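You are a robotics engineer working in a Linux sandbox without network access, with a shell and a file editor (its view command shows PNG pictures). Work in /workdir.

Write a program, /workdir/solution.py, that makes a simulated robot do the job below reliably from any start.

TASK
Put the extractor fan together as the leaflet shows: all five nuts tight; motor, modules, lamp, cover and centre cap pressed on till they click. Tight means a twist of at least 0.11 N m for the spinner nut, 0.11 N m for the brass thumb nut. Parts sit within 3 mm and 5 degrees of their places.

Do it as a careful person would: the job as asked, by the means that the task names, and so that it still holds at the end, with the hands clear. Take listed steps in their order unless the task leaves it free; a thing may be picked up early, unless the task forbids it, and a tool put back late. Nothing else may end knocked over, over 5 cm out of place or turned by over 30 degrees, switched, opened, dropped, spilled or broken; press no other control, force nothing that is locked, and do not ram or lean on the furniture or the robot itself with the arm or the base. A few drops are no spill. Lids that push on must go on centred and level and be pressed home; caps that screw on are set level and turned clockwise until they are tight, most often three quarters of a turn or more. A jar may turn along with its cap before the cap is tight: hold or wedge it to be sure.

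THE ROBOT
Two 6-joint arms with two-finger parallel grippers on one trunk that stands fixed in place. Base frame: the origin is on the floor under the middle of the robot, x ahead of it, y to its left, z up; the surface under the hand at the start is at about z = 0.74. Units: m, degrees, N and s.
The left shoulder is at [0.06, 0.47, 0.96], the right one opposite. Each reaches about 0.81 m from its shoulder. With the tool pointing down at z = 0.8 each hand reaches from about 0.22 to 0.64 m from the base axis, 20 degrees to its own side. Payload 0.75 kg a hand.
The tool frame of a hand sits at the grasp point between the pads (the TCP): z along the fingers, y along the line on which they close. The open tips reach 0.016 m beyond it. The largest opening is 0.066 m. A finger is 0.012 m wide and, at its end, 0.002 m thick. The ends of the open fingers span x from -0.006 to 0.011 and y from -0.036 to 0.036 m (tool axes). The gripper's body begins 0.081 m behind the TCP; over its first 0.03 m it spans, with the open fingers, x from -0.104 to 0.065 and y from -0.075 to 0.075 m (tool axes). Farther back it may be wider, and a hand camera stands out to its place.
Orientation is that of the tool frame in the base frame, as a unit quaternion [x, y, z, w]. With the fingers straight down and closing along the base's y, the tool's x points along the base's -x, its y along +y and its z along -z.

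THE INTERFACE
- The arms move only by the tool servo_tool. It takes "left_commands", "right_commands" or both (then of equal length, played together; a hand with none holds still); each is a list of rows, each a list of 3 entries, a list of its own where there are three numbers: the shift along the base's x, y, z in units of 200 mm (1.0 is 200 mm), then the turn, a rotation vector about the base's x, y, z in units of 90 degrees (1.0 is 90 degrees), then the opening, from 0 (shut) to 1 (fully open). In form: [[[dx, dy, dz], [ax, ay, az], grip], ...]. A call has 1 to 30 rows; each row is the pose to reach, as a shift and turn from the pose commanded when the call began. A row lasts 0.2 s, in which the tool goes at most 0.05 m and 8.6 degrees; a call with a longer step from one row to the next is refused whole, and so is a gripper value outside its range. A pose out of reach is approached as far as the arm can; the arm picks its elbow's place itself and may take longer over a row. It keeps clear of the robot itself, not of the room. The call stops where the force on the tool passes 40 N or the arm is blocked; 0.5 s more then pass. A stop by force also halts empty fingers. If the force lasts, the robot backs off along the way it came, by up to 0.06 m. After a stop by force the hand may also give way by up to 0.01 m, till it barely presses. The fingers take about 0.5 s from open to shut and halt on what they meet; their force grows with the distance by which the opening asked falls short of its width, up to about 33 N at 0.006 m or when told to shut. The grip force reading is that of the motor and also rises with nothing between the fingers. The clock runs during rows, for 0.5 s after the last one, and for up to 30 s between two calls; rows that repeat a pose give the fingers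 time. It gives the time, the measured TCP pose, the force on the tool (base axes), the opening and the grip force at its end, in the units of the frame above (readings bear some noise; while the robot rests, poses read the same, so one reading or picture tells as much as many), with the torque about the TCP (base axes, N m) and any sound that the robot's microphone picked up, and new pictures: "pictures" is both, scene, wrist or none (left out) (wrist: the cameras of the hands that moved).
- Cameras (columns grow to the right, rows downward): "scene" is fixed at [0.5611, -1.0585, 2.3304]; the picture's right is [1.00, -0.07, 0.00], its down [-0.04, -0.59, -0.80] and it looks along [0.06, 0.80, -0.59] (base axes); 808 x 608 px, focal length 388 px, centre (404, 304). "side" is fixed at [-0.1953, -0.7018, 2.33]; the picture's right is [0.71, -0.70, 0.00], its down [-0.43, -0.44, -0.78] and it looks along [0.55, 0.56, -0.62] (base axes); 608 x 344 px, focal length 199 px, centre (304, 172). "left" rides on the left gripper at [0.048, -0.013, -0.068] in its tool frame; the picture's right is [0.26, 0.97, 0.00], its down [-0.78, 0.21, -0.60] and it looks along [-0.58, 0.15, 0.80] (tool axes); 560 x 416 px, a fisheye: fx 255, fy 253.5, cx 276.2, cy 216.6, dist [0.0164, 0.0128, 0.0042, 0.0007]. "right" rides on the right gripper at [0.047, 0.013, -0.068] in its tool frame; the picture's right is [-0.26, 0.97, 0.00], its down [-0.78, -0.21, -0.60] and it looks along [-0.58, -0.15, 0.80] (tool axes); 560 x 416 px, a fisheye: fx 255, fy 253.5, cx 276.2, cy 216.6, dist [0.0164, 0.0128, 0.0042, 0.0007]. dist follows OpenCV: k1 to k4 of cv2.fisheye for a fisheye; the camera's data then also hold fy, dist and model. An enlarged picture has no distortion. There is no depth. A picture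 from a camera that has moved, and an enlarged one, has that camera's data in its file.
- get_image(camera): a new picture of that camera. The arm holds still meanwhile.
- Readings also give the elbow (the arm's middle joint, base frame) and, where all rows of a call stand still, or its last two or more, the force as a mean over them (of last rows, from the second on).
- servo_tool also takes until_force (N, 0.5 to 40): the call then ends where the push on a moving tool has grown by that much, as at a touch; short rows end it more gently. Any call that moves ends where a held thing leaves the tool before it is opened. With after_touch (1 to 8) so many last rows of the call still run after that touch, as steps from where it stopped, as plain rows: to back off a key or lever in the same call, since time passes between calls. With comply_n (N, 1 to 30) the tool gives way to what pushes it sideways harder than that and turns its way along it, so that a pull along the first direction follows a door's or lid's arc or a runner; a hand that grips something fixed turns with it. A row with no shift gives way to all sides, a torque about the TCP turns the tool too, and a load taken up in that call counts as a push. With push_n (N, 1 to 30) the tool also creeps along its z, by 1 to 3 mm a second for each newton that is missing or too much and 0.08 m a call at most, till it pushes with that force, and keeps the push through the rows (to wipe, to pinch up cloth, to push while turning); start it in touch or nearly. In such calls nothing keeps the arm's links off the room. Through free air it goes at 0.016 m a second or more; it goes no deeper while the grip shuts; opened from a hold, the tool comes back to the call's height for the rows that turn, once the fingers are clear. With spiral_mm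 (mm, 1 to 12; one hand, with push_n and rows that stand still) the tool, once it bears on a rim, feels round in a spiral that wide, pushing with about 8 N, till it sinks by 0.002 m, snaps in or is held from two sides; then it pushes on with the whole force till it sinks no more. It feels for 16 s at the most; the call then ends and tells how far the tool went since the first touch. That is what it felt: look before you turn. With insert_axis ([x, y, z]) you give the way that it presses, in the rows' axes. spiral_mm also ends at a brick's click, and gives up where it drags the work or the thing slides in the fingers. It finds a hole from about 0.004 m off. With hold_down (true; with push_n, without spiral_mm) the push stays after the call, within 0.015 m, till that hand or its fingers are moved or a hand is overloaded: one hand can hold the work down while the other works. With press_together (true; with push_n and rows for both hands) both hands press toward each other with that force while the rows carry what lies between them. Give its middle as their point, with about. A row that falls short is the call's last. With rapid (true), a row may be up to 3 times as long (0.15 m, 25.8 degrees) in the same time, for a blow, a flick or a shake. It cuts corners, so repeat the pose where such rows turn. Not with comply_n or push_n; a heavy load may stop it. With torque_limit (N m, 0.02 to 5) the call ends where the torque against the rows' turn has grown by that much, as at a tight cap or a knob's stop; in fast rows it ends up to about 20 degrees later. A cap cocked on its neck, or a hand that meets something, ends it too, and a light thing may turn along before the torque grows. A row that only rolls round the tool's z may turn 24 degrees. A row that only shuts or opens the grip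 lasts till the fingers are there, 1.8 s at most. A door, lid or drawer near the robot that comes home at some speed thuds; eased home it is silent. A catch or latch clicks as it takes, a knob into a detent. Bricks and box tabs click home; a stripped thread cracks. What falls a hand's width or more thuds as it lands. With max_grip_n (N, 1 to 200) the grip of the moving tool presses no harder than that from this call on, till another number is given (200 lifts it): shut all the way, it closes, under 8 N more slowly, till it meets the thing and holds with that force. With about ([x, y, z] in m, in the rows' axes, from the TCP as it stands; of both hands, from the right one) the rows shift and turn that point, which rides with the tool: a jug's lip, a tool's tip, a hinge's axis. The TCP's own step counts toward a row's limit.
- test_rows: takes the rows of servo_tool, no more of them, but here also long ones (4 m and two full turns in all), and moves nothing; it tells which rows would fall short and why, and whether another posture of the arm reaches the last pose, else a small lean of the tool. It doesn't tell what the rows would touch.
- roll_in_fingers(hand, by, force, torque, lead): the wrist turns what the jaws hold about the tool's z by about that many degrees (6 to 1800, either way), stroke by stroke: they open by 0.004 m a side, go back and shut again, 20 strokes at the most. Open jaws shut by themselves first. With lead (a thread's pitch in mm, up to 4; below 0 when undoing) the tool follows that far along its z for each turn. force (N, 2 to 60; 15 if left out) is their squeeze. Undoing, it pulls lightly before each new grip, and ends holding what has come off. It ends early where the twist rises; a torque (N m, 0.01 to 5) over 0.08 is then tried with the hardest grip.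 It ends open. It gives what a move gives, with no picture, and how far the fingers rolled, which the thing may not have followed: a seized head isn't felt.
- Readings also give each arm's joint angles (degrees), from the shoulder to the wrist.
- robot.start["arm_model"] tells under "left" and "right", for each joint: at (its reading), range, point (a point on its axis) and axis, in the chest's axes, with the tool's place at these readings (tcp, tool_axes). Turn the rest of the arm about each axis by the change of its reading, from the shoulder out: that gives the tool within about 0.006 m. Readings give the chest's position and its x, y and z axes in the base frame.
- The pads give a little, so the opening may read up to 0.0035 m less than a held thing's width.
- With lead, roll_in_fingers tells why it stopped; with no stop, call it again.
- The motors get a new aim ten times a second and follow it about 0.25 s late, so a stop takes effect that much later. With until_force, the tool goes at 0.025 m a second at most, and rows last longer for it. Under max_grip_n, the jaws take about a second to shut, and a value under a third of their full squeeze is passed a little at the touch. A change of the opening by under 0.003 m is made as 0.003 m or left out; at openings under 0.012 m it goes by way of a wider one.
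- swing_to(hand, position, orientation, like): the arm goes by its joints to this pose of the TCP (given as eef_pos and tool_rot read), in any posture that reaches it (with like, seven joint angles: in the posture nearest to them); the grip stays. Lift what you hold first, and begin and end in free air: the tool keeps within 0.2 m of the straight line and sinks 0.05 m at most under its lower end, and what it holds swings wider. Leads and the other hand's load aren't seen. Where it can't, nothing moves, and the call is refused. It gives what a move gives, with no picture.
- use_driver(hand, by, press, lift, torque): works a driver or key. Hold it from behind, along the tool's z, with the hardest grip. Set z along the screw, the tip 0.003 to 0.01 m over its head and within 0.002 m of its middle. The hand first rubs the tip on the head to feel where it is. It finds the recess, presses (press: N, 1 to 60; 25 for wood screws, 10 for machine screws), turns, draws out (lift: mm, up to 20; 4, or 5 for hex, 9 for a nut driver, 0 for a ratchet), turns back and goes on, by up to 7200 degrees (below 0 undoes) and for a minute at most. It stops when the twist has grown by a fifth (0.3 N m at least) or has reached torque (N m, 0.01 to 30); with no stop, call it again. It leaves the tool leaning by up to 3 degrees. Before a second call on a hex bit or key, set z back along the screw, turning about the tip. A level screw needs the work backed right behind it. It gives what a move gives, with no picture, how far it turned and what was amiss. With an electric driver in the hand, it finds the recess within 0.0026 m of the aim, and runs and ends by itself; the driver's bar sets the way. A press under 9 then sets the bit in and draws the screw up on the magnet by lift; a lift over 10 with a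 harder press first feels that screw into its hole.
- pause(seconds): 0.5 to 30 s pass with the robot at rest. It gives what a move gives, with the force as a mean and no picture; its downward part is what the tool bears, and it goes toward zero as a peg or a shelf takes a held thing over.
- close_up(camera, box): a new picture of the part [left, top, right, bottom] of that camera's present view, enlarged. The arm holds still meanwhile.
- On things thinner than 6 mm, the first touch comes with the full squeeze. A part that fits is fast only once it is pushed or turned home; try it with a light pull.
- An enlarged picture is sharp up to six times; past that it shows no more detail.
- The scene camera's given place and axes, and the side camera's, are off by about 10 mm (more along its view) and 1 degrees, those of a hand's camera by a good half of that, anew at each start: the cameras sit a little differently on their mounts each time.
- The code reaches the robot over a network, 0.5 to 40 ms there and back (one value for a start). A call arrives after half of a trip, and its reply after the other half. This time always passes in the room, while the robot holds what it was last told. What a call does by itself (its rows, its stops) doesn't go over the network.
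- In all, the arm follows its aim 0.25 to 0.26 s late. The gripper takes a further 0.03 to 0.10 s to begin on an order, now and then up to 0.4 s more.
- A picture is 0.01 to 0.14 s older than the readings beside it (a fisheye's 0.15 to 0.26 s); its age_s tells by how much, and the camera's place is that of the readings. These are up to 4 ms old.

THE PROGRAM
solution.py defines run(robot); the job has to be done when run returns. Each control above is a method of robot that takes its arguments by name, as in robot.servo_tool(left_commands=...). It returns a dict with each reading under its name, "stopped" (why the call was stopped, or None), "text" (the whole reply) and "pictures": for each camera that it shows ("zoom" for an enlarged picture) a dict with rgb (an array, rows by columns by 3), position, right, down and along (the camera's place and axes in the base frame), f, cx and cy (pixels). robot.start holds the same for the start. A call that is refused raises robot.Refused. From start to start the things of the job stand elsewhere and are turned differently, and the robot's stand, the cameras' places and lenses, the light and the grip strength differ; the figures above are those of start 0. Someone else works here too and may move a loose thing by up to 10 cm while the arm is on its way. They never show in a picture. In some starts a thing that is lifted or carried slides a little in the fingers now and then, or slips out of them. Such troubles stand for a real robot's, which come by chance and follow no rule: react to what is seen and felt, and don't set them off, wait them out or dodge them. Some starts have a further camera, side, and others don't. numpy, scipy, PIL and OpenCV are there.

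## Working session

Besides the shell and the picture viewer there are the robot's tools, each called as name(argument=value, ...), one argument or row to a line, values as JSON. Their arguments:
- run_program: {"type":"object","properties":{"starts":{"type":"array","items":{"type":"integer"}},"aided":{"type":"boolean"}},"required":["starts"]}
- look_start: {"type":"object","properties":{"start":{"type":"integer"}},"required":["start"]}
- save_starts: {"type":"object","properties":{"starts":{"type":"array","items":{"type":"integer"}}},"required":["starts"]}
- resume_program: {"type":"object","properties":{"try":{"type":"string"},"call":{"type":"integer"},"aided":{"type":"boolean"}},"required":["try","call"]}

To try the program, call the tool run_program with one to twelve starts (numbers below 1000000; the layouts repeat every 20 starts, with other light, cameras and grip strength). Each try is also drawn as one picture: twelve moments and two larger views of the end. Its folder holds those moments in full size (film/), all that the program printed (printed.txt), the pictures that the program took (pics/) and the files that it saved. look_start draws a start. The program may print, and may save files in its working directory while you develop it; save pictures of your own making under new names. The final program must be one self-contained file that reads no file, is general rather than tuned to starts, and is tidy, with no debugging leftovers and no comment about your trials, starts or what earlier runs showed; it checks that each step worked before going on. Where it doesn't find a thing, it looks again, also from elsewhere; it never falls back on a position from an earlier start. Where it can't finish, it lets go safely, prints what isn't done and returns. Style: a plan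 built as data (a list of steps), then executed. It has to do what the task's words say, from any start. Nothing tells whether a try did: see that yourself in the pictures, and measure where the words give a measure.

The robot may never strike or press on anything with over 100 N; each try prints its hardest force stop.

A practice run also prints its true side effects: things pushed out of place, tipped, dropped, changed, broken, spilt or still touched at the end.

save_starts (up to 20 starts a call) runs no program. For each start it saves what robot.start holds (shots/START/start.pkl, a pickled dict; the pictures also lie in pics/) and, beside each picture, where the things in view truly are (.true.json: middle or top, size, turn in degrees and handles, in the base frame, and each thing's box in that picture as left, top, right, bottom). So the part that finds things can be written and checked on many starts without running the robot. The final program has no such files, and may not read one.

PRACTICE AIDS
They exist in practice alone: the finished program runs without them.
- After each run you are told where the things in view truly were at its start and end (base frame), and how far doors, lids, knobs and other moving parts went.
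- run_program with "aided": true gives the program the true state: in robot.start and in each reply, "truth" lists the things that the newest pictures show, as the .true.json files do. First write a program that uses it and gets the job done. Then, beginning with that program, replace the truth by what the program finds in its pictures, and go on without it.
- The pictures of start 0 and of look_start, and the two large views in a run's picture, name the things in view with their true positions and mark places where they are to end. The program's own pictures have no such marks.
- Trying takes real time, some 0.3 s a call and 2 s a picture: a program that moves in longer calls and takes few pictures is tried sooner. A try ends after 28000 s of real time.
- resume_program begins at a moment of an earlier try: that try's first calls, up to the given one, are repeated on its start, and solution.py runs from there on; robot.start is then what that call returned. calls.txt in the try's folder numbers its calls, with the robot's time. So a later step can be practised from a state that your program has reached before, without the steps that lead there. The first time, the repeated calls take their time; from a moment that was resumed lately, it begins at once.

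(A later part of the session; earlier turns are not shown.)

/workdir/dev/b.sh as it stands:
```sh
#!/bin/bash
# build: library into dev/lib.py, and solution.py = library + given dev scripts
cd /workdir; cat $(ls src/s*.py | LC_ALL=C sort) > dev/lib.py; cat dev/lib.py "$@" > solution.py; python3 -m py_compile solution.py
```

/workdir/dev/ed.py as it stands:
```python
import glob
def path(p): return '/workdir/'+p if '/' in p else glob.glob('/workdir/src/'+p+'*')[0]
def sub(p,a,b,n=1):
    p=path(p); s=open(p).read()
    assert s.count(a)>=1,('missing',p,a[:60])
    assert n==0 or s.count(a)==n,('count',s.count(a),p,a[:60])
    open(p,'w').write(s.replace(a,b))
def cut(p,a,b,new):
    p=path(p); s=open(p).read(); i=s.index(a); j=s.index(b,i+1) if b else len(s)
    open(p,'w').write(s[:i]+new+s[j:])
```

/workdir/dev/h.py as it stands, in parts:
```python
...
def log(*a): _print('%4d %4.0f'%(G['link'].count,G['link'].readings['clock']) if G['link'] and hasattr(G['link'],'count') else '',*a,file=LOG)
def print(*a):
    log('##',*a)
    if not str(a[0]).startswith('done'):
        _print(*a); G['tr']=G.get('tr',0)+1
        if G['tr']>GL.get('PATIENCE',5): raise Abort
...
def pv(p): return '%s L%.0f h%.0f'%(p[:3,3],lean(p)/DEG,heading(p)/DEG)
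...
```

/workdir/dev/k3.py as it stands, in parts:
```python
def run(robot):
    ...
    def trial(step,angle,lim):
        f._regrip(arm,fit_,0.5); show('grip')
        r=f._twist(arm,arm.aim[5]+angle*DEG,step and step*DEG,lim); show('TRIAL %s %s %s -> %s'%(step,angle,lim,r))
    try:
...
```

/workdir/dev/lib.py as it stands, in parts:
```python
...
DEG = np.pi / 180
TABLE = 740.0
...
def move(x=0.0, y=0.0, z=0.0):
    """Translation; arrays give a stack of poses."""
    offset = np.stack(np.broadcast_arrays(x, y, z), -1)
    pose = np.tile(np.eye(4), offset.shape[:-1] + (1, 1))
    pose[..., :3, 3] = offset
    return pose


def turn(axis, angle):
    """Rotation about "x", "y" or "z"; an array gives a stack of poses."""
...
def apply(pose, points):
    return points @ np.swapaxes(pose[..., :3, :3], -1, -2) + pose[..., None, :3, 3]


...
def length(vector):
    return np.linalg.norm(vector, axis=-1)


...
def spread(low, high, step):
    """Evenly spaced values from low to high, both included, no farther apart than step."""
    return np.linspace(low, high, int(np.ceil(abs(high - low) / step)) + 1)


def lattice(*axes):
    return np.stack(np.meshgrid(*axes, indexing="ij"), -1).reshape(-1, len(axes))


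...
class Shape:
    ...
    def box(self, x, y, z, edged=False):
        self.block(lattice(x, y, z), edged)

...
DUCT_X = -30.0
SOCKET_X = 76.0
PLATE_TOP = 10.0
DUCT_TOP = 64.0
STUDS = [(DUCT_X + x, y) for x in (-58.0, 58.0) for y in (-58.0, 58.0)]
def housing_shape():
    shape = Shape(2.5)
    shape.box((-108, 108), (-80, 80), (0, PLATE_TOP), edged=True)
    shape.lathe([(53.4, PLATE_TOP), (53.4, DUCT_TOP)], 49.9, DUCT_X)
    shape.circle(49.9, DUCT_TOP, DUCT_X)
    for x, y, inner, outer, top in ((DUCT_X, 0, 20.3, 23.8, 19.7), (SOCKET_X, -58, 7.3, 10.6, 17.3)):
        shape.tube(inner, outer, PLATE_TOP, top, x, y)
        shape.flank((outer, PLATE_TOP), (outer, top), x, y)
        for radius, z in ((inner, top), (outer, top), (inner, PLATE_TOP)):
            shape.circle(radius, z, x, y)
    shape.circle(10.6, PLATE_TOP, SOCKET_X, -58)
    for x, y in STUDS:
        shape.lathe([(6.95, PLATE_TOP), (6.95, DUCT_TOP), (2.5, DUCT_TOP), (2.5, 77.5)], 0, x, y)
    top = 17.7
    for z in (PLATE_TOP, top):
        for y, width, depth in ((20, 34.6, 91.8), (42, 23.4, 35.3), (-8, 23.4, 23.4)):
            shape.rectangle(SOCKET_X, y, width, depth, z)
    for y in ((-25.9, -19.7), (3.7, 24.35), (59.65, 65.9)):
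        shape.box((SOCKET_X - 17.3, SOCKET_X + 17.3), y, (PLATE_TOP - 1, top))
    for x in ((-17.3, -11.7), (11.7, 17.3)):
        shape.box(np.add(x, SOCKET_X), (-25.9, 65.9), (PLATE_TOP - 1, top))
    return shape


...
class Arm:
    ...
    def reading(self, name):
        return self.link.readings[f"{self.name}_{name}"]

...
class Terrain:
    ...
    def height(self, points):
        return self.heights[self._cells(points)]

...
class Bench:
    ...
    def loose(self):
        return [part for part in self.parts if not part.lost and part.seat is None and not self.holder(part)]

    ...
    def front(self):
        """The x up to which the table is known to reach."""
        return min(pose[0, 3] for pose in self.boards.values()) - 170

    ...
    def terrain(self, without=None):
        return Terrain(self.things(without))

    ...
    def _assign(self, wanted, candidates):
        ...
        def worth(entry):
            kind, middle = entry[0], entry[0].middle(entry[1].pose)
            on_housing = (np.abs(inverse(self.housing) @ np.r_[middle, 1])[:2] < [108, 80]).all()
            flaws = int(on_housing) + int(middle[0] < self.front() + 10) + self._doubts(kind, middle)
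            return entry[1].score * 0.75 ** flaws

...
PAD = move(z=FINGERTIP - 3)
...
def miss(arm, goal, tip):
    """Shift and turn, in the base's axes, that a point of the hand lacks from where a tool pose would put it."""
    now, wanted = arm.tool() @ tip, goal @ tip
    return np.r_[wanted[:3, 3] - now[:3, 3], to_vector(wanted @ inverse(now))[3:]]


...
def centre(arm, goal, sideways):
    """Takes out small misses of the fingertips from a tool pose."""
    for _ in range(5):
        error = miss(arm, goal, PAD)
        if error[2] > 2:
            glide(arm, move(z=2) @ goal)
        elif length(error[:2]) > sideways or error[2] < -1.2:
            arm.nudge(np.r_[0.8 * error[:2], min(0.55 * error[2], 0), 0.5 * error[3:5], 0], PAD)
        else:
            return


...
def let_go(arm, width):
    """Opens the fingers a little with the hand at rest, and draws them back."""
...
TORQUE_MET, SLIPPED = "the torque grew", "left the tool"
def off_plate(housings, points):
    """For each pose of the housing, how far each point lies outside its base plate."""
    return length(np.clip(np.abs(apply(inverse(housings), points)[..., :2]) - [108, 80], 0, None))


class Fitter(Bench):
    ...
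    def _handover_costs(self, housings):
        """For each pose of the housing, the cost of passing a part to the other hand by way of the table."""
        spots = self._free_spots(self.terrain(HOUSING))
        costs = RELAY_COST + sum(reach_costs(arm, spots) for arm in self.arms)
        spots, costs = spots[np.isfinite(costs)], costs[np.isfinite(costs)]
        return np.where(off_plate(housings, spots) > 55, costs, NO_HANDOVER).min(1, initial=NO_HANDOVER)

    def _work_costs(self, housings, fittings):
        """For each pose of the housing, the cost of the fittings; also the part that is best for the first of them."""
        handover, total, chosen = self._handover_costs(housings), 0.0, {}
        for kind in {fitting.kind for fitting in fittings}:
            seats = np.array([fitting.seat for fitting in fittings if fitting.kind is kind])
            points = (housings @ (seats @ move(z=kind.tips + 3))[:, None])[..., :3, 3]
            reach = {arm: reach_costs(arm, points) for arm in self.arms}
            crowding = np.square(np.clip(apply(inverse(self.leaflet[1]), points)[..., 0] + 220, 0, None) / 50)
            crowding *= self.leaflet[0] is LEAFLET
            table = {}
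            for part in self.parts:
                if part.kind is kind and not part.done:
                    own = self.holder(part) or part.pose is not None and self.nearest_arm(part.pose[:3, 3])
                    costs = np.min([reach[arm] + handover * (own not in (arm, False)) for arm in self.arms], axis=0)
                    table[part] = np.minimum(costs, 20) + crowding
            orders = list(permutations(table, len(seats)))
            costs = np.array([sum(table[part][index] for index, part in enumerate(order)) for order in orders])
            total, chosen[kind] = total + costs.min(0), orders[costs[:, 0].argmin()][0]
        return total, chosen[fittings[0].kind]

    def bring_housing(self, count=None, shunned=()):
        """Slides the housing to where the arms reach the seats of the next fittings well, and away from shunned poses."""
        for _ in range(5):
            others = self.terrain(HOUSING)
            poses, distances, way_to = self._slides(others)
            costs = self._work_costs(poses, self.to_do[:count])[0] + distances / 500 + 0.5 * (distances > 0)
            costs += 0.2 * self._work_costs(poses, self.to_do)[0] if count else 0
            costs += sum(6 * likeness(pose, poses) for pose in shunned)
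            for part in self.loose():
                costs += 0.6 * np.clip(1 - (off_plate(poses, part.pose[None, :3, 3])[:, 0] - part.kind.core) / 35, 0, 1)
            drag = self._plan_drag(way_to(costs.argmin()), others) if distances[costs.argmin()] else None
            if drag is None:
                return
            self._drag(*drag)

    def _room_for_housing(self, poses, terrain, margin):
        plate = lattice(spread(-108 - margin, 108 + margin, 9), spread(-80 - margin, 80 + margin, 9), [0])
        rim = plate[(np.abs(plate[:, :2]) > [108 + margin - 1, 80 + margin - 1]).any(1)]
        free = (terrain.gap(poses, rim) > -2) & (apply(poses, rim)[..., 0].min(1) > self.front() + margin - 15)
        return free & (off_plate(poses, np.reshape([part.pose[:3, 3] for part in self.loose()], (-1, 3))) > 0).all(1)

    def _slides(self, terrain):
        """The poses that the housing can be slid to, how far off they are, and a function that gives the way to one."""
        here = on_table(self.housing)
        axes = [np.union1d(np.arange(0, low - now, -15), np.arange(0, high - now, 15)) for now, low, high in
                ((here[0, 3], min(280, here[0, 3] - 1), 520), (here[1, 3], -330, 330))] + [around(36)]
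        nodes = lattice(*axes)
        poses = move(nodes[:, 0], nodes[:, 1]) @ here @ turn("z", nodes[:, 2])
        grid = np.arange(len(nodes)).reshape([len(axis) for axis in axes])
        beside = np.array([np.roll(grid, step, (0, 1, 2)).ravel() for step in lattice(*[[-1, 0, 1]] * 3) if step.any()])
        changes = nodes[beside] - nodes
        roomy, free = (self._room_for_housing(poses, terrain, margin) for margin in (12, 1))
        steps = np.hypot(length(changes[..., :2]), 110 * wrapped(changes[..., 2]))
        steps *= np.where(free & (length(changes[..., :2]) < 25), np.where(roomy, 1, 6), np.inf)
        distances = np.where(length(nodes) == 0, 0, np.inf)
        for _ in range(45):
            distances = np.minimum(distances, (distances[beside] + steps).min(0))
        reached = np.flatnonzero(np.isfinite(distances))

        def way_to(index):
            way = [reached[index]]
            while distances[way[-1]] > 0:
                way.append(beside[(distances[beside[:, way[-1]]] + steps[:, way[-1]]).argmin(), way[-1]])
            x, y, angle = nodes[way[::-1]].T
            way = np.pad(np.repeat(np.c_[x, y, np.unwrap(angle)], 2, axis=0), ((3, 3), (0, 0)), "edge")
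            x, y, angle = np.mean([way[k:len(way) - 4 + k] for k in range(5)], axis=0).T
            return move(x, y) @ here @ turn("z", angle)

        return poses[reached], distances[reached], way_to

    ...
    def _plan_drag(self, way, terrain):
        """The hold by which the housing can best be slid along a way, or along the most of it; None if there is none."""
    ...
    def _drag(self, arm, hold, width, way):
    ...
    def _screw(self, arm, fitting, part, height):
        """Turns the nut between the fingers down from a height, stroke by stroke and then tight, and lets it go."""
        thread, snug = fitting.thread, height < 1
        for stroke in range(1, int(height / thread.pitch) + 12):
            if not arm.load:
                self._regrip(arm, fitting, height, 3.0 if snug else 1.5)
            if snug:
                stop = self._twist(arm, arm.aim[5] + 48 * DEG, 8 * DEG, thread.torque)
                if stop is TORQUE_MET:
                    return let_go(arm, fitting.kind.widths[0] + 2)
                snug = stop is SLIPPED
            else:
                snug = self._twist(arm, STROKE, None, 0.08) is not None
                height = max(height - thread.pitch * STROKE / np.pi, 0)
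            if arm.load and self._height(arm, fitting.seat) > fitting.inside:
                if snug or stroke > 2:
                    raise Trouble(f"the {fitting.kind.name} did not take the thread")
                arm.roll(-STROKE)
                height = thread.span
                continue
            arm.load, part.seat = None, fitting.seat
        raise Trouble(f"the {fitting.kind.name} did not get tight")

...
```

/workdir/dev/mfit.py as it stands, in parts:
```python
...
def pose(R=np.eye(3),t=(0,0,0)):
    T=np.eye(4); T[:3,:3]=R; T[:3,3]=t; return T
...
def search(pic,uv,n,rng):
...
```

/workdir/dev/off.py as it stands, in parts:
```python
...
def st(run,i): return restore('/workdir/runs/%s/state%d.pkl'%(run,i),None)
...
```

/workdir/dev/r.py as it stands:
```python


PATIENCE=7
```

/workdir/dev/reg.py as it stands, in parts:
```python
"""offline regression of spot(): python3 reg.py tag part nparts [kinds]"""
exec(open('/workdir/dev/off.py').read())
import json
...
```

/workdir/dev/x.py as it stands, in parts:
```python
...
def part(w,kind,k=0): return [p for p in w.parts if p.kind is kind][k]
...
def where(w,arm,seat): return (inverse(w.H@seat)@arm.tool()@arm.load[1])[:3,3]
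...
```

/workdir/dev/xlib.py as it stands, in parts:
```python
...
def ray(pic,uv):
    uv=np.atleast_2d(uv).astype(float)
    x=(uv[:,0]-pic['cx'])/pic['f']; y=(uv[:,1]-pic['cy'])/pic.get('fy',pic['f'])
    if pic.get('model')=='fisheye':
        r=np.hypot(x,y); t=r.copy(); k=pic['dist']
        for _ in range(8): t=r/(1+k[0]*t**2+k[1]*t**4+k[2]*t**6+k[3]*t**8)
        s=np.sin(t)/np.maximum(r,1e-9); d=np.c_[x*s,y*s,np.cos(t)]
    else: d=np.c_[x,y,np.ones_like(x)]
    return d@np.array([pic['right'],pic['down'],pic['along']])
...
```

View /workdir/runs/056_start90/film.png

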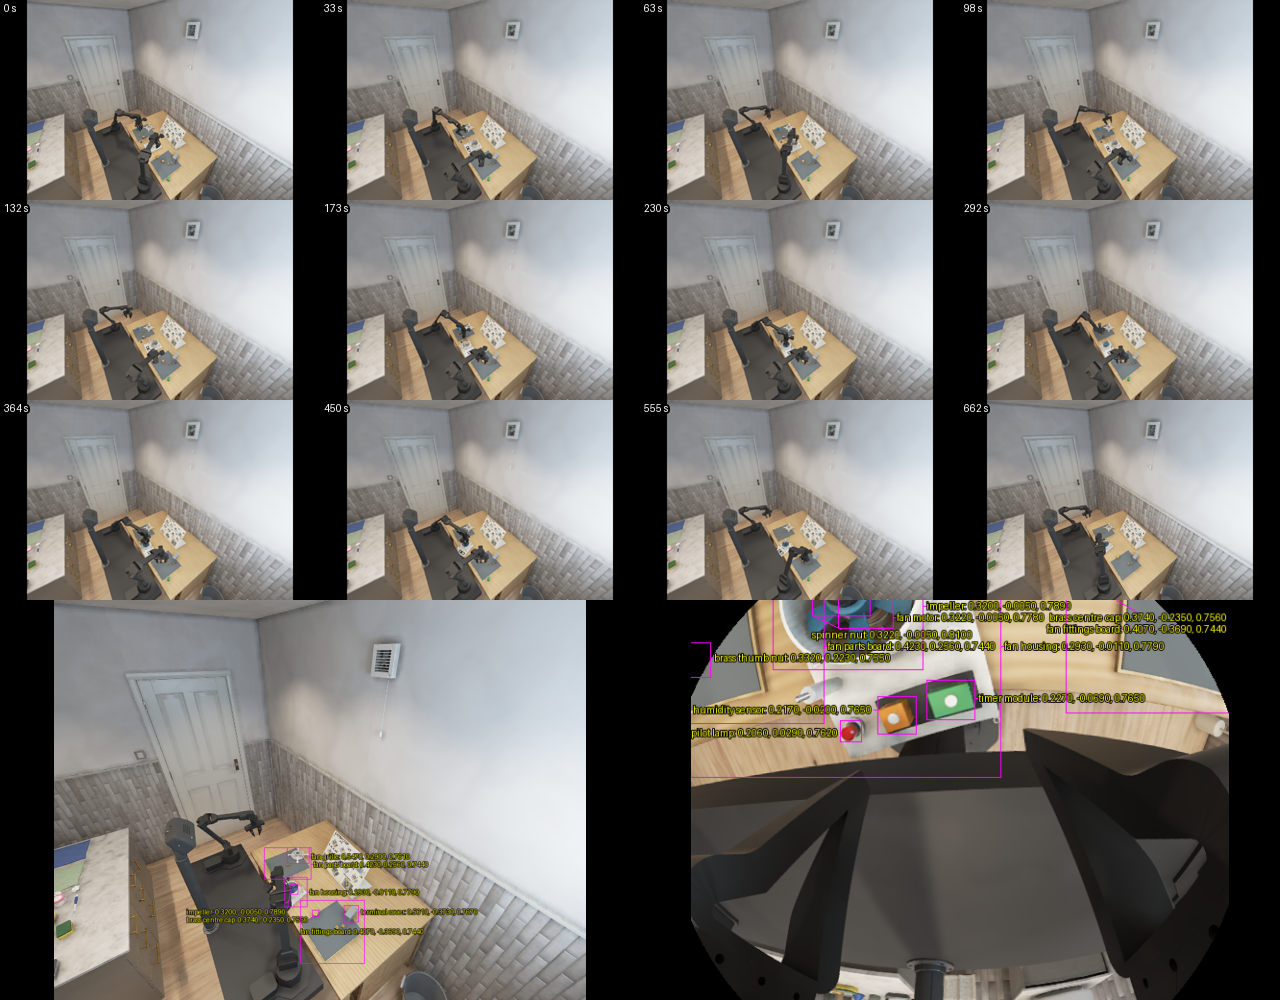

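```bash
cd /workdir; awk '/== 1[5-8]/{buf=""} {buf=buf"\n"$0} /did not get tight/{print buf; c=22} c&&c--{print}' runs/056_start99/log.txt | grep -v "centre \[" | cut -c1-170 | sed 's/; the commanded pose.*//'
```

```text
 559  821 == 17 tighten thumb nut 3 (real 1697 s, cpu 69)
 559  821   hold right pitch 0 lean 13 w 20.0  0.1s
 562  830   loose thumb nut 0.65 (other way 0.37) [ 573.7 -244.5  748.6] L0 h-0 moved [-2.2 -1.2  2.5]
 562  830   hold right pitch 0 lean 0 w 20.0  0.1s
 564  832   loose thumb nut 0.68 (other way 0.38) [ 574.1 -244.4  749. ] L0 h-0 moved [0.4 0.1 0.4]
 564  832   hold right pitch 0 lean 0 w 20.0  0.1s
 567  836    settle True [0.8 0.4 1.7] F 4.2 n 2
 568  838   grab miss [-0.9  0.3  1.7] w 18.1
 570  844   housing 0.57 [-1.3  1.  -0.1] [ 0.   0.  -0.1]
 570  844   held 0.69 [ 0.7  0.1 18.4] L0.6 slid [-0.1  0.1  0.1] [-0.4  0.4  0. ] w 18.1
 576  850    settle True [-0.2 -0.  -0.8] F 2.5 n 5
 580  853    descend [ 0.5  0.3 -5.3] F 10.2/10.1 n 4
 580  853   inserted [0.  0.6 5.3] L0 h-0
 582  858    roll None 159 [ 0.3 -0.8  3. ] F 2.6 M -0.05 w 18.1
 586  863   housing 0.63 [-2.6 -1.8  0. ] [-0.  -0.   3.3]
 591  872    roll None 159 [ 2.7 -2.8  3.2] F 5.3 M 0.0 w 18.1
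 595  878   housing 0.61 [ 1.3 -2.2 -0.1] [-0.   0.   0.6]
 598  885    roll None 159 [ 1.4 -1.1  3.1] F 9.9 M 0.01 w 18.1
 603  891   housing 0.55 [-0.3 -0.6 -0. ] [0.  0.  0.7]
 607  899    roll None 159 [ 0.4 -1.1  2.2] F 2.5 M 0.07 w 18.1
 611  905   housing 0.59 [-0.2 -0.8  0. ] [-0.   0.   0.5]
 616  914    roll None 159 [ 3.3 -2.3  0.1] F 8.5 M 0.05 w 18.1
 620  919   housing 0.59 [ 1.3 -1.6 -0. ] [ 0.  -0.   0.4]
 623  927    roll None 159 [ 2.5 -1.9 -0.5] F 6.2 M -0.03 w 18.1
 627  932   housing 0.59 [ 0.8 -1.5 -0. ] [0. 0. 1.]
 630  939    > servo_tool  stopped in row 14 (right hand): the torque grew by the amount asked
 631  940    roll the torque grew 90 [-3.  -2.4  0.8] F -0.6 M 0.11 w 18.1
 637  946   housing 0.60 [ 0.4 -0.4 -0. ] [ 0.  -0.  -0.6]
 641  953    roll None -113 [-0.3 -4.  -0.9] F 5.8 M 0.32 w 18.5
 645  956   housing 0.58 [2.1 0.3 0. ] [-0.   0.  -1.4]
 651  962    > servo_tool  stopped in row 2 (right hand): the torque grew by the amount asked
 652  963    roll the torque grew -152 [ 0.2 -2.4  1.7] F -5.2 M 0.1 w 18.1
 660  969   housing 0.56 [ 1.4  0.1 -0. ] [ 0.  -0.  -1.6]
 663  974    roll None -114 [-0.7 -5.  -0.8] F 4.9 M 0.41 w 18.5
 669  978   housing 0.59 [-1.5 -0.9  0.1] [-0.  -0.   1.2]
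 673  983    > servo_tool  stopped in row 3 (right hand): the torque grew by the amount asked
 674  983    roll the torque grew -151 [-0.  -1.8  0.3] F -5.3 M 0.14 w 18.1
 681  988   housing 0.60 [ 0.1 -0.2 -0. ] [ 0.  -0.  -0.8]
 684  993    roll None -114 [-0.6 -4.9 -0.4] F 4.8 M 0.39 w 18.5
 688  996   housing 0.59 [-0.3 -0.   0.1] [-0.  -0.   0.7]
 693 1001    > servo_tool  stopped in row 3 (right hand): the torque grew by the amount asked
 694 1002    roll the torque grew -151 [-0.3 -0.4  0.8] F -2.0 M 0.07 w 18.1
 699 1006   housing 0.59 [ 3.7 -0.5 -0.1] [ 0.   0.  -3.4]
 704 1013    roll None -113 [-0.8 -4.2  0.4] F 2.1 M 0.24 w 18.1
 708 1016   housing 0.59 [-2.4 -1.   0. ] [-0.  0.  2.]
 714 1022    > servo_tool  stopped in row 3 (right hand): the torque grew by the amount asked
 715 1023    roll the torque grew -144 [ 0.1 -1.2  1.4] F -4.4 M 0.12 w 18.1
 721 1027   housing 0.60 [-1.7 -1.3  0. ] [-0.  -0.   0.4]
 724 1032    roll None -113 [-1.2 -6.5 -0.4] F 4.5 M 0.23 w 18.1
 724 1032 ## thumb nut: the thumb nut did not get tight; trying again
 724 1032 ## thumb nut: the thumb nut did not get tight; trying again
 728 1038   housing 0.65 [4.1 1.8 0.1] [-0.  -0.  -2.8]
 730 1040   housing 0.55 [-0.2 -0.6 -0.1] [-0.  0. -0.]
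 730 1040   seated 0.77 [-0.1 -0.2 -0.3] L0 h0
 735 1049    settle True [-0.1  0.5 -0.8] F 4.5 n 3
 737 1050   housing 0.62 [-3.2 -1.4 -0. ] [ 0.1 -0.   3.1]
 741 1056    > servo_tool  stopped in row 3 (right hand): the torque grew by the amount asked
 742 1056    roll the torque grew -143 [ 0.3 -3.8 -0.9] F 2.0 M 0.02 w 18.1
 745 1059   housing 0.57 [3.5 1.4 0. ] [-0.   0.  -3.1]
 745 1059   seated 0.69 [-0.3 -0.  -0.1] L1 h0
 745 1059 ## done: tighten thumb nut 3
 745 1059 == 18 tighten thumb nut 4 (real 2192 s, cpu 81)
 745 1059   hold right pitch 0 lean 0 w 20.0  0.1s
 747 1063   loose thumb nut 0.75 (other way 0.42) [ 308.5 -340.7  748.7] L0 h0 moved [0.1 0.4 1.9]
 747 1063   hold right pitch 0 lean 0 w 20.0  0.1s
 750 1067    settle True [ 0.5 -0.2 -1.2] F 5.6 n 2
 751 1069   grab miss [ 0.4  0.1 -1.1] w 18.1
 753 1073   housing 0.57 [-0.2 -0.1  0.1] [ 0.  -0.   0.1]
 753 1073   held 0.71 [ 1.1  0.1 21.2] L0.5 slid [-0.3  0.   0.1] [-0.4  0.4  0. ] w 18.1
 757 1077    settle True [0.  0.6 0.4] F 2.8 n 3
 765 1084    descend [-0.6 -0.9 -4.7] F 13.9/10.9 n 8
```

```bash
cd /workdir; awk '/== 1[5-8]/{buf=""} {buf=buf"\n"$0} /did not get tight/{print buf; c=16} c&&c--{print}' runs/056_start96/log.txt | grep -v "centre \[" | cut -c1-170 | sed 's/; the commanded pose.*//'
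```

```text
 698 1071 == 18 tighten thumb nut 4 (real 2176 s, cpu 84)
 698 1071   hold right pitch 0 lean 9 w 20.0  0.1s
 700 1076   loose thumb nut 0.67 (other way 0.39) [ 519.5 -348.2  749.3] L0 h-119 moved [-1.5  0.5  2.2]
 700 1076   hold right pitch 0 lean 0 w 20.0  0.1s
 703 1080    settle True [-0.3 -0.7 -0.7] F 4.7 n 2
 704 1082   grab miss [ 0.1 -1.3 -0.5] w 18.7
 706 1086   housing 0.62 [-0.2 -0.3  0. ] [0.1 0.  0.1]
 706 1086   held 0.69 [ 1.4  0.1 20.5] L0.4 slid [-0.  0.  0.] [-0.4 -0.2  0. ] w 18.7
 716 1096    settle False [-0.6 -1.2 -2.4] F 2.3 n 9
 724 1103    descend [-0.7 -0.5 -4.2] F 10.8/9.5 n 8
 724 1103   inserted [ 0.9 -0.1  4.2] L0 h-0
 726 1108    roll None 159 [ 2.2 -1.7  4.3] F 4.9 M 0.07 w 18.2
 730 1113   housing 0.62 [ 8.1 -3.8  0. ] [-0.  -0.   5.9]
 735 1122    roll None 159 [ 3.  -2.   3.6] F 2.9 M 0.02 w 18.2
 739 1127   housing 0.62 [ 1.  -1.1  0. ] [-0.   0.  -0.8]
 744 1136    roll None 159 [ 3.8 -1.9  1.8] F 2.5 M 0.05 w 18.2
 748 1142   housing 0.59 [ 0.8 -0.3  0. ] [ 0.  0. -2.]
 753 1150    roll None 159 [ 4.8 -1.7  2.4] F 4.7 M 0.04 w 18.2
 761 1159   housing 0.62 [ 2.1  0.2 -0. ] [ 0.   0.  -0.8]
 764 1166    roll None 159 [ 4.9 -2.5 -0.1] F 7.6 M 0.06 w 18.2
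 771 1174   housing 0.58 [ 1.7 -1.1  0.1] [-0.   0.  -1.1]
 775 1182    roll None 160 [ 5.4 -2.6 -1. ] F 7.6 M 0.01 w 18.2
 780 1188   housing 0.60 [-2.2  1.1 -0. ] [ 0.  -0.  -5.2]
 785 1197    > servo_tool  stopped in row 14 (right hand): the torque grew by the amount asked
 786 1197    roll the torque grew 102 [ 5.6 -2.2 -0.2] F -1.2 M 0.12 w 18.7
 791 1203   housing 0.59 [ 8.  -3.3  0. ] [-0.  -0.   2.3]
 796 1211    roll None -113 [ 0.2 -5.8 -0.7] F 0.3 M 0.24 w 18.7
 801 1215   housing 0.58 [-0.1 -0.3  0. ] [ 0.  -0.  -2.1]
 805 1219    > servo_tool  stopped in row 2 (right hand): the torque grew by the amount asked
 806 1220    roll the torque grew -155 [ 0.6 -1.6 -0.2] F 0.1 M 0.17 w 18.5
 810 1223   housing 0.59 [-3.7  1.9 -0.1] [ 0. -0. -4.]
 815 1230    roll None -113 [-1.1 -4.9 -0. ] F 2.4 M 0.23 w 18.7
 819 1233   housing 0.59 [ 3.8 -1.8  0. ] [-0.   0.   3.3]
 823 1239    > servo_tool  stopped in row 2 (right hand): the torque grew by the amount asked
 824 1239    roll the torque grew -154 [ 0.4 -1.1  0.2] F -3.9 M 0.18 w 18.2
 828 1242   housing 0.58 [-2.9  1.2  0. ] [ 0.   0.  -2.8]
 832 1248    roll None -113 [-0.5 -4.  -0.2] F 0.0 M 0.23 w 18.5
 836 1251   housing 0.60 [ 3.9 -1.2 -0.1] [-0.   0.   2.9]
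 840 1256    > servo_tool  stopped in row 3 (right hand): the torque grew by the amount asked
 841 1258    roll the torque grew -149 [3.5 4.1 0.9] F -4.4 M -0.03 w 13.0
 848 1263   housing 0.61 [ 0.8 -4.7  0. ] [ 0.  -0.  -4.8]
 853 1270    roll None -114 [-0.2 -6.5 -0.6] F 1.3 M 0.23 w 18.5
 858 1274   housing 0.58 [0.8 0.3 0. ] [ 0.  -0.  -0.4]
 864 1280    > servo_tool  stopped in row 2 (right hand): the torque grew by the amount asked
 865 1281    roll the torque grew -146 [ 1.4 -3.1 -0.1] F 0.5 M 0.09 w 18.5
 869 1284   housing 0.57 [-0.2 -0.  -0. ] [-0.  -0.  -0.3]
 872 1289    roll None -113 [-0.4 -3.4 -0.3] F 1.1 M 0.23 w 18.5
 872 1289 ## thumb nut: the thumb nut did not get tight; trying again
 872 1289 ## thumb nut: the thumb nut did not get tight; trying again
 876 1295   housing 0.65 [-2.2  1.9 -0.1] [-0.   0.  -3.4]
 878 1298   housing 0.60 [-0.2  0.2 -0.1] [-0.  -0.  -0.1]
 878 1298   seated 0.72 [-0.1 -0.  -0.4] L0 h0
 882 1304    settle True [-0.3  0.4 -0.5] F 5.3 n 2
 885 1306   housing 0.59 [ 3.2 -1.8  0.2] [0.1 0.  3.5]
 888 1311    > servo_tool  stopped in row 3 (right hand): the torque grew by the amount asked
 889 1312    roll the torque grew -144 [ 0.9 -4.4 -1.9] F -0.5 M 0.03 w 18.5
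 892 1315   housing 0.60 [-3.8  1.8 -0. ] [ 0.  -0.  -3.5]
 892 1315   seated 0.65 [-0.1 -0.  -0.1] L0 h0
 892 1315 ## done: tighten thumb nut 4
 892 1315 == 19 press the centre cap on (real 2584 s, cpu 97)
 892 1315   hold right pitch 0 lean 0 w 42.0  0.1s
 894 1319   DOUBT centre cap [ 343.3 -316.5  749.8] L0 h-0
 894 1319   loose centre cap 0.00 (other way 0.00) [ 335.7 -328.3  749.1] L0 h0 moved [ -7.7 -11.7  -0.6]
```

```bash
cd /workdir; cat > /tmp/s.py <<'E'
import glob,re,numpy as np
free=[];snug=[];first=[]
for p in sorted(glob.glob('/workdir/runs/05[2-6]_*/log.txt')):
    k=0
    for l in open(p):
        if '== ' in l: k=0; step=l.split('==')[1].split()[0]
        m=re.search(r'roll None (-?\d+) .*F (\S+) M (\S+) w',l)
        if m:
            k+=1
            if int(m.group(1))>140: free.append((float(m.group(3)),k,p[-12:-8],step))
            else: snug.append((float(m.group(3)),float(m.group(2)),p[-10:-8],step))
M=np.array([f[0] for f in free if f[1]<=5]); print(len(M),np.percentile(M,[0,1,10,50,90,99,100]))
print(sorted(free)[-12:]); print(sorted(snug))
E
python3 /tmp/s.py
```

```text
1235 [-0.14 -0.08 -0.03  0.04  0.09  0.12  0.16]
[(0.13, 4, 'rt31', '15'), (0.13, 5, 'rt64', '18'), (0.13, 5, 'rt76', '9'), (0.13, 6, 'rt31', '18'), (0.13, 6, 'rt43', '17'), (0.13, 6, 'rt57', '17'), (0.14, 1, 'rt64', '18'), (0.14, 4, 'rt22', '17'), (0.16, 4, 'rt84', '17'), (0.16, 7, 'rt90', '9'), (0.18, 6, 'rt76', '15'), (0.26, 7, 'rt79', '15')]
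[(0.04, 9.5, '58', '15'), (0.04, 13.1, '64', '16'), (0.06, 2.4, '27', '15'), (0.06, 10.6, '84', '16'), (0.07, 6.6, '64', '9'), (0.08, 4.7, '27', '16'), (0.09, 2.4, '26', '16'), (0.09, 4.2, '45', '17'), (0.1, 6.5, '20', '16'), (0.1, 7.8, '24', '15'), (0.1, 8.4, '20', '15'), (0.12, 6.5, '84', '16'), (0.14, 1.2, '76', '16'), (0.15, 1.8, '45', '17'), (0.15, 4.0, '26', '16'), (0.16, 0.1, '78', '17'), (0.16, 6.3, '64', '16'), (0.17, 6.7, '84', '16'), (0.18, 4.4, '83', '15'), (0.19, 8.2, '64', '16'), (0.2, 4.4, '78', '16'), (0.2, 5.4, '56', '17'), (0.2, 6.3, '69', '15'), (0.21, 0.7, '69', '18'), (0.21, 1.6, '58', '16'), (0.21, 3.9, '76', '16'), (0.21, 7.2, '98', '15'), (0.22, 3.7, '31', '17'), (0.22, 4.0, '98', '16'), (0.23, 0.0, '96', '18'), (0.23, 1.1, '96', '18'), (0.23, 1.3, '96', '18'), (0.23, 2.4, '96', '18'), (0.23, 4.5, '99', '17'), (0.24, 0.3, '96', '18'), (0.24, 1.1, '78', '17'), (0.24, 1.2, '60', '16'), (0.24, 2.1, '99', '17'), (0.24, 4.5, '53', '18'), (0.24, 5.2, '98', '16'), (0.25, 2.4, '83', '15'), (0.25, 3.4, '61', '15'), (0.25, 6.8, '64', '18'), (0.25, 9.1, '57', '17'), (0.27, 2.9, '31', '17'), (0.27, 3.4, '60', '17'), (0.28, 0.9, '98', '15'), (0.28, 1.1, '60', '16'), (0.28, 1.6, '69', '18'), (0.28, 3.1, '89', '15'), (0.3, -0.7, '44', '18'), (0.3, 2.0, '82', '17'), (0.3, 4.6, '20', '15'), (0.3, 5.3, '76', '15'), (0.3, 6.4, '60', '17'), (0.31, 2.9, '56', '18'), (0.31, 3.0, '60', '16'), (0.31, 3.0, '78', '16'), (0.31, 4.5, '82', '17'), (0.32, 3.4, '61', '15'), (0.32, 5.8, '99', '17'), (0.33, 6.2, '64', '18'), (0.34, 6.9, '64', '18'), (0.37, 4.2, '58', '16'), (0.37, 8.1, '69', '17'), (0.39, 4.8, '99', '17'), (0.41, 4.9, '99', '17'), (0.42, 2.1, '76', '16')]
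```

```bash
cd /workdir; cat > /tmp/e.py <<'E'
from ed import *
cut('s8_','    def _room_for_housing','    def _slides','''    def _clashes(self, poses, terrain, margin):
        """For each pose of the housing, how much of its plate, with a margin, is on other things or off the table."""
        half = PLATE + margin
        plate = lattice(spread(-half[0], half[0], 9), spread(-half[1], half[1], 9), [0])
        rim = apply(poses, plate[(np.abs(plate[:, :2]) > half - 1).any(1)])
        covered = off_plate(poses, np.reshape([part.pose[:3, 3] for part in self.loose()], (-1, 3))) == 0
        overhang = np.clip(self.front() + margin - 19 - rim[..., 0], 0, None)
        return (terrain.height(rim) > TABLE + 2).sum(1) + overhang.sum(1) / 10 + 10 * covered.sum(1)

''')
sub('s8_','''        roomy, free = (self._room_for_housing(poses, terrain, margin) for margin in (12, 1))
''','''        cramped, clashes = (self._clashes(poses, terrain, margin) for margin in (14, 3))
''')
sub('s8_','''np.where(free & (length(changes[..., :2]) < 25), np.where(roomy, 1, 6), np.inf)''','''np.where((clashes <= clashes[beside]) & (length(changes[..., :2]) < 25), np.where(cramped, 6, 1), np.inf)''')
sub('s8_','''        handover, total, chosen = self._handover_costs(housings), 0.0, {}
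''','''        handover, chosen = self._handover_costs(housings), {}
        corners = apply(housings, lattice([-1, 1], [-1, 1], [0]) * [*PLATE, 0])
        total = np.clip(self.front() - 15 - corners[..., 0].min(1), 0, None) / 5
''')
sub('s8_','''            drag = self._plan_drag(way_to(costs.argmin()), others) if distances[costs.argmin()] else None
            if drag is None:
                return
            self._drag(*drag)
''','''            if not distances[costs.argmin()]:
                return
            drag = self._plan_drag(way_to(costs.argmin()), others)
            if drag:
                self._drag(*drag)
            else:
                shunned = [*shunned, poses[costs.argmin()]]
''')
sub('s8_','- [108, 80], 0, None','- PLATE, 0, None')
sub('s6_','[:2] < [108, 80]).all()','[:2] < PLATE).all()')
sub('s2_models','PLATE_TOP = 10.0\n','PLATE = np.array([108.0, 80.0])     # half its length and width\nPLATE_TOP = 10.0\n')
sub('s2_models','shape.box((-108, 108), (-80, 80), (0, PLATE_TOP), edged=True)','shape.box(*np.c_[-PLATE, PLATE], (0, PLATE_TOP), edged=True)')
sub('s8_','''        thread, snug = fitting.thread, height < 1
''','''        thread, snug, firm_twists = fitting.thread, height < 1, 0
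''')
sub('s8_','''                if stop is TORQUE_MET:
                    return let_go(arm, fitting.kind.widths[0] + 2)
                snug = stop is SLIPPED
''','''                firm = arm.reading("moment")[2] > thread.torque + 0.03
                firm_twists += firm
                if stop is TORQUE_MET or firm_twists == 3:
                    return let_go(arm, fitting.kind.widths[0] + 2)
                snug = firm or stop is SLIPPED
''')
sub('s7_','''    for _ in range(5):
        error = miss(arm, goal, PAD)''','''    for _ in range(8):
        error = miss(arm, goal, PAD)''')
E
cd dev; PYTHONPATH=. python3 /tmp/e.py; cd ..; dev/b.sh dev/r.py dev/h.py; cat > /tmp/b.py <<'E'
exec(open('/workdir/dev/off.py').read())
def test(f,count,label):
    out=[]
    def drag(arm,hold,w,way): out.append('%s %s -> %s'%(arm.name,pv(way[0]),pv(way[-1]))); f.housing=way[-1]
    f._drag=drag; t=time.time(); c0=f._work_costs(f.housing[None],f.to_do[:1])[0]; f.bring_housing(count); print(label,'cost',c0,'>',f._work_costs(f.housing[None],f.to_do[:1])[0],out,'%.1fs'%(time.time()-t))
for i in (11,13): test(st('056_start90',i),1,'90/%d'%i)
for a in (-30,-60,-100,-130,-160):
  for r in ('056_start90','056_start98','056_start93'):
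    f=st(r,10); f.housing=f.housing@move(DUCT_X)@turn('z',a*DEG)@move(-DUCT_X); test(f,1,'%s %d'%(r[-2:],a))
for r in sorted(glob.glob('/workdir/runs/056_*')):
    test(st(os.path.basename(r),6),None,r[-2:]); print('    real',[l[l.index('dragged'):l.index('got')] for l in open(r+'/log.txt') if 'dragged' in l])
E
python3 /tmp/b.py | cut -c1-260
```

```text
90/11 cost [28.9] > [0.] ['right [283.4 -18.5 740. ] L0 h-169 -> [328.4 -18.5 740. ] L0 h-169'] 1.6s
90/13 cost [28.9] > [0.] ['right [283.7 -18.6 740. ] L0 h-168 -> [328.7 -18.6 740. ] L0 h-168'] 1.5s
90 -30 cost [17.9] > [0.] ['right [302.4 -41.6 740. ] L0 h-109 -> [332.4 -41.6 740. ] L0 h-99'] 1.3s
98 -30 cost [19.1] > [0.] ['right [315.7  13.7 740. ] L0 h-116 -> [345.7  -1.3 740. ] L0 h-96'] 1.4s
93 -30 cost [9.8] > [0.] ['right [332.7  -1.4 740. ] L0 h-122 -> [362.7 -31.4 740. ] L0 h-92'] 1.2s
90 -60 cost [30.2] > [0.] ['right [289.5 -33.  740. ] L0 h-139 -> [334.5 -33.  740. ] L0 h-99'] 1.5s
98 -60 cost [35.7] > [0.] ['right [303.9  23.9 740. ] L0 h-146 -> [363.9  -6.1 740. ] L0 h-86'] 1.6s
93 -60 cost [22.9] > [0.] ['right [322.    9.9 740. ] L0 h-152 -> [367.  -20.1 740. ] L0 h-92'] 1.2s
90 -100 cost [26.8] > [0.] ['right [282.1 -13.8 740. ] L0 h-179 -> [327.1 -43.8 740. ] L0 h-89'] 1.6s
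98 -100 cost [24.8] > [0.] ['left [298.9  43.7 740. ] L0 h174 -> [373.9  -1.3 740. ] L0 h-96'] 1.6s
93 -100 cost [17.3] > [0.] ['right [319.   30.2 740. ] L0 h168 -> [364.  -29.8 740. ] L0 h-92'] 1.5s
90 -130 cost [18.5] > [0.] ['right [285.8   1.3 740. ] L0 h151 -> [330.8 -43.7 740. ] L0 h-99'] 1.5s
98 -130 cost [22.7] > [0.] ['left [304.4  58.3 740. ] L0 h144 -> [364.4  -1.7 740. ] L0 h-96'] 1.4s
93 -130 cost [18.3] > [0.] ['right [326.   44.1 740. ] L0 h138 -> [356.  -15.9 740. ] L0 h-92'] 1.3s
90 -160 cost [13.8] > [0.] ['right [296.6  12.5 740. ] L0 h121 -> [326.6 -32.5 740. ] L0 h-89'] 1.3s
98 -160 cost [16.8] > [0.] ['left [316.4  68.1 740. ] L0 h114 -> [361.4  -6.9 740. ] L0 h-86'] 1.5s
93 -160 cost [10.9] > [0.] ['right [338.9  52.6 740. ] L0 h108 -> [368.9 -22.4 740. ] L0 h-92'] 1.4s
80 cost [7.5] > [0.1] ['right [432.2 -30.8 740. ] L0 h-2 -> [327.2 -15.8 740. ] L0 h-92'] 1.3s
    real ['dragged right [432.2 -30.8 740. ] L0 h-2 -> [327.2 -15.8 740. ] L0 h-92 ']
82 cost [0.] > [0.4] ['left [383.8 133.2 740. ] L0 h-8 -> [338.8  -1.8 740. ] L0 h-178'] 1.3s
    real ['dragged left [383.8 133.2 740. ] L0 h-8 -> [338.8  -1.8 740. ] L0 h-178 ', 'dragged left [341.6   2.1 740. ] L0 h-171 -> [341.6   2.1 740. ] L0 h179 ', 'dragged left [343.1   5.9 740. ] L0 h-175 -> [343.1  -9.1 740. ] L0 h175 ']
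83 cost [0.8] > [0.1] ['right [443.4   4.6 740. ] L0 h-74 -> [353.4 -10.4 740. ] L0 h-94'] 1.2s
    real ['dragged right [443.4   4.6 740. ] L0 h-74 -> [353.4 -10.4 740. ] L0 h-94 ']
84 cost [0.] > [0.] ['left [433.5 126.  740. ] L0 h-15 -> [373.5 186.  740. ] L0 h-5'] 1.2s
    real ['dragged left [433.5 126.  740. ] L0 h-15 -> [373.5 186.  740. ] L0 h-5 ']
89 cost [20.] > [0.1] ['left [501.9  42.1 740. ] L0 h-95 -> [366.9  -2.9 740. ] L0 h-85'] 1.2s
    real ['dragged left [501.9  42.1 740. ] L0 h-95 -> [366.9  -2.9 740. ] L0 h-85 ']
90 cost [3.1] > [0.2] ['right [397.5 -65.  740. ] L0 h174 -> [307.5 -50.  740. ] L0 h-86'] 1.2s
    real ['dragged right [397.5 -65.  740. ] L0 h174 -> [307.5 -50.  740. ] L0 h-86 ']
91 cost [20.] > [0.] ['right [475.9 -29.8 740. ] L0 h91 -> [310.9 -14.8 740. ] L0 h-89'] 1.4s
    real ['dragged right [475.9 -29.8 740. ] L0 h91 -> [310.9 -14.8 740. ] L0 h-89 ']
93 cost [20.] > [0.1] ['right [452.3 -10.6 740. ] L0 h-104 -> [347.3 -10.6 740. ] L0 h-94'] 1.1s
    real ['dragged right [452.3 -10.6 740. ] L0 h-104 -> [347.3 -10.6 740. ] L0 h-94 ']
94 cost [2.] > [0.1] ['right [472.6 -47.  740. ] L0 h87 -> [472.6 -17.  740. ] L0 h-51', 'right [472.6 -17.  740. ] L0 h-51 -> [337.6 -17.  740. ] L0 h-91'] 1.9s
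    real ['dragged right [472.6 -47.  740. ] L0 h87 -> [472.6 -17.  740. ] L0 h-51 ', 'dragged right [470.2 -13.7 740. ] L0 h-46 -> [335.2 -13.7 740. ] L0 h-86 ']
96 cost [0.3] > [0.] ['right [393.3   4.2 740. ] L0 h-6 -> [318.3 -10.8 740. ] L0 h-86'] 1.3s
    real ['dragged right [393.3   4.2 740. ] L0 h-6 -> [318.3 -10.8 740. ] L0 h-86 ']
98 cost [20.] > [0.1] ['left [446.3  36.9 740. ] L0 h160 -> [341.3  -8.1 740. ] L0 h-90'] 1.3s
    real ['dragged left [446.3  36.9 740. ] L0 h160 -> [341.3  -8.1 740. ] L0 h-90 ']
99 cost [20.] > [0.1] ['left [425.3  15.3 740. ] L0 h-165 -> [350.3 -14.7 740. ] L0 h-85'] 1.3s
    real ['dragged left [425.3  15.3 740. ] L0 h-165 -> [350.3 -14.7 740. ] L0 h-85 ']
```

```bash
cd /workdir; ls; ls src dev; wc -l src/* solution.py; cat dev/b.sh; cat dev/r.py; cat dev/mk2.sh
```

```text
__pycache__
dev
pics
runs
shots
solution.py
src
start0
t_list.py
dev:
__pycache__
a7.py
a8.py
a9.py
b.sh
cal0.pkl
cal0.py
col.pkl
d1.py
d10.py
d2.py
d3.py
d4.py
d5.py
d6.py
d7.py
d8.py
d9.py
e1.py
e10.py
e11.py
e12.py
e13.py
e14.py
e15.py
e16.py
e17.py
e18.py
e19.py
e2.py
e20.py
e21.py
e22.py
e23.py
e24.py
e3.py
e4.py
e5.py
e6.py
e7.py
e8.py
e9.py
ed.py
h.py
io_.py
k1.py
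k2.py
k3.py
kin.py
lib.py
m_f.py
m_g.py
m_h.py
m_p.py
m_q.py
m_r.py
m_s.py
mfit.py
mk.sh
mk2.sh
mock.py
mont.py
off.py
p1.py
p2.py
q.py
r.py
reg.py
regs.py
regv.py
stat.py
sv.py
t1.py
t2.py
t3.py
t4.py
v.py
x.py
xlib.py

src:
s1_geometry.py
s2_models.py
s2_parts.py
s3_vision.py
s4_arm.py
s5_motion.py
s5b_find.py
s6_bench.py
s7_hands.py
s8_fitter.py
s9_plan.py
   131 src/s1_geometry.py
   281 src/s2_models.py
    66 src/s2_parts.py
   198 src/s3_vision.py
   210 src/s4_arm.py
   228 src/s5_motion.py
   129 src/s5b_find.py
   321 src/s6_bench.py
   139 src/s7_hands.py
   608 src/s8_fitter.py
    49 src/s9_plan.py
  2477 solution.py
  4837 total
#!/bin/bash
# build: library into dev/lib.py, and solution.py = library + given dev scripts
cd /workdir; cat $(ls src/s*.py | LC_ALL=C sort) > dev/lib.py; cat dev/lib.py "$@" > solution.py; python3 -m py_compile solution.py


PATIENCE=7
#!/bin/bash
cd /workdir/dev; export OMP_NUM_THREADS=1 OPENBLAS_NUM_THREADS=1
a=(); b=(); i=0; for n in "$@"; do if ((i++%2)); then a+=($n); else b+=($n); fi; done
python3 mock.py "${a[@]}" > /tmp/m0.txt 2>&1 & python3 mock.py "${b[@]}" > /tmp/m1.txt 2>&1; wait
sort -n /tmp/m0.txt /tmp/m1.txt | sed -E 's/ (motor|impel|spinn|lamp|humid|timer|termi|grill|thumb|centr):[lr](\/[0-9]+)? r[0-9]+//g; s/\[relay ([a-z]+) (.) L([0-9]+)>([0-9]+) \[[^]]*\]\]/\1:\2\3>\4/g' | cut -c1-600
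```

```bash
cd /workdir; dev/b.sh dev/r.py dev/h.py; rm -rf /tmp/src_057; cp -r src /tmp/src_057; time timeout 500 dev/mk2.sh 10 1 5 201 202 401
```

```text
1 12s sim 232 [drag r [313.  22.] 32>-88] thumb:l32>0
5 8s sim 203 [drag r [329.  19.] -93>-93]
10 15s sim 277 [drag r [316. -11.] 174>-86] spinn:l180>90 spinn:l90>0 timer:r90>0
201 26s sim 334 [drag l [349.  86.] 69>59] lamp:r0>0 humid:r0>0 timer:r12>0 termi:r0>0 thumb:l43>0 centr:r0>0
202 23s sim 311 [drag r [322.  16.] 132>-88] spinn:l180>90 spinn:l90>0 timer:r180>90 timer:r90>0 thumb:l18>0
401 12s sim 235 crowd lamp humidity sensor [drag r [323.  23.] -50>-90] lamp:r90>0 thumb:l18>0
real	0m50.713s
user	1m35.568s
sys	0m1.404s
```

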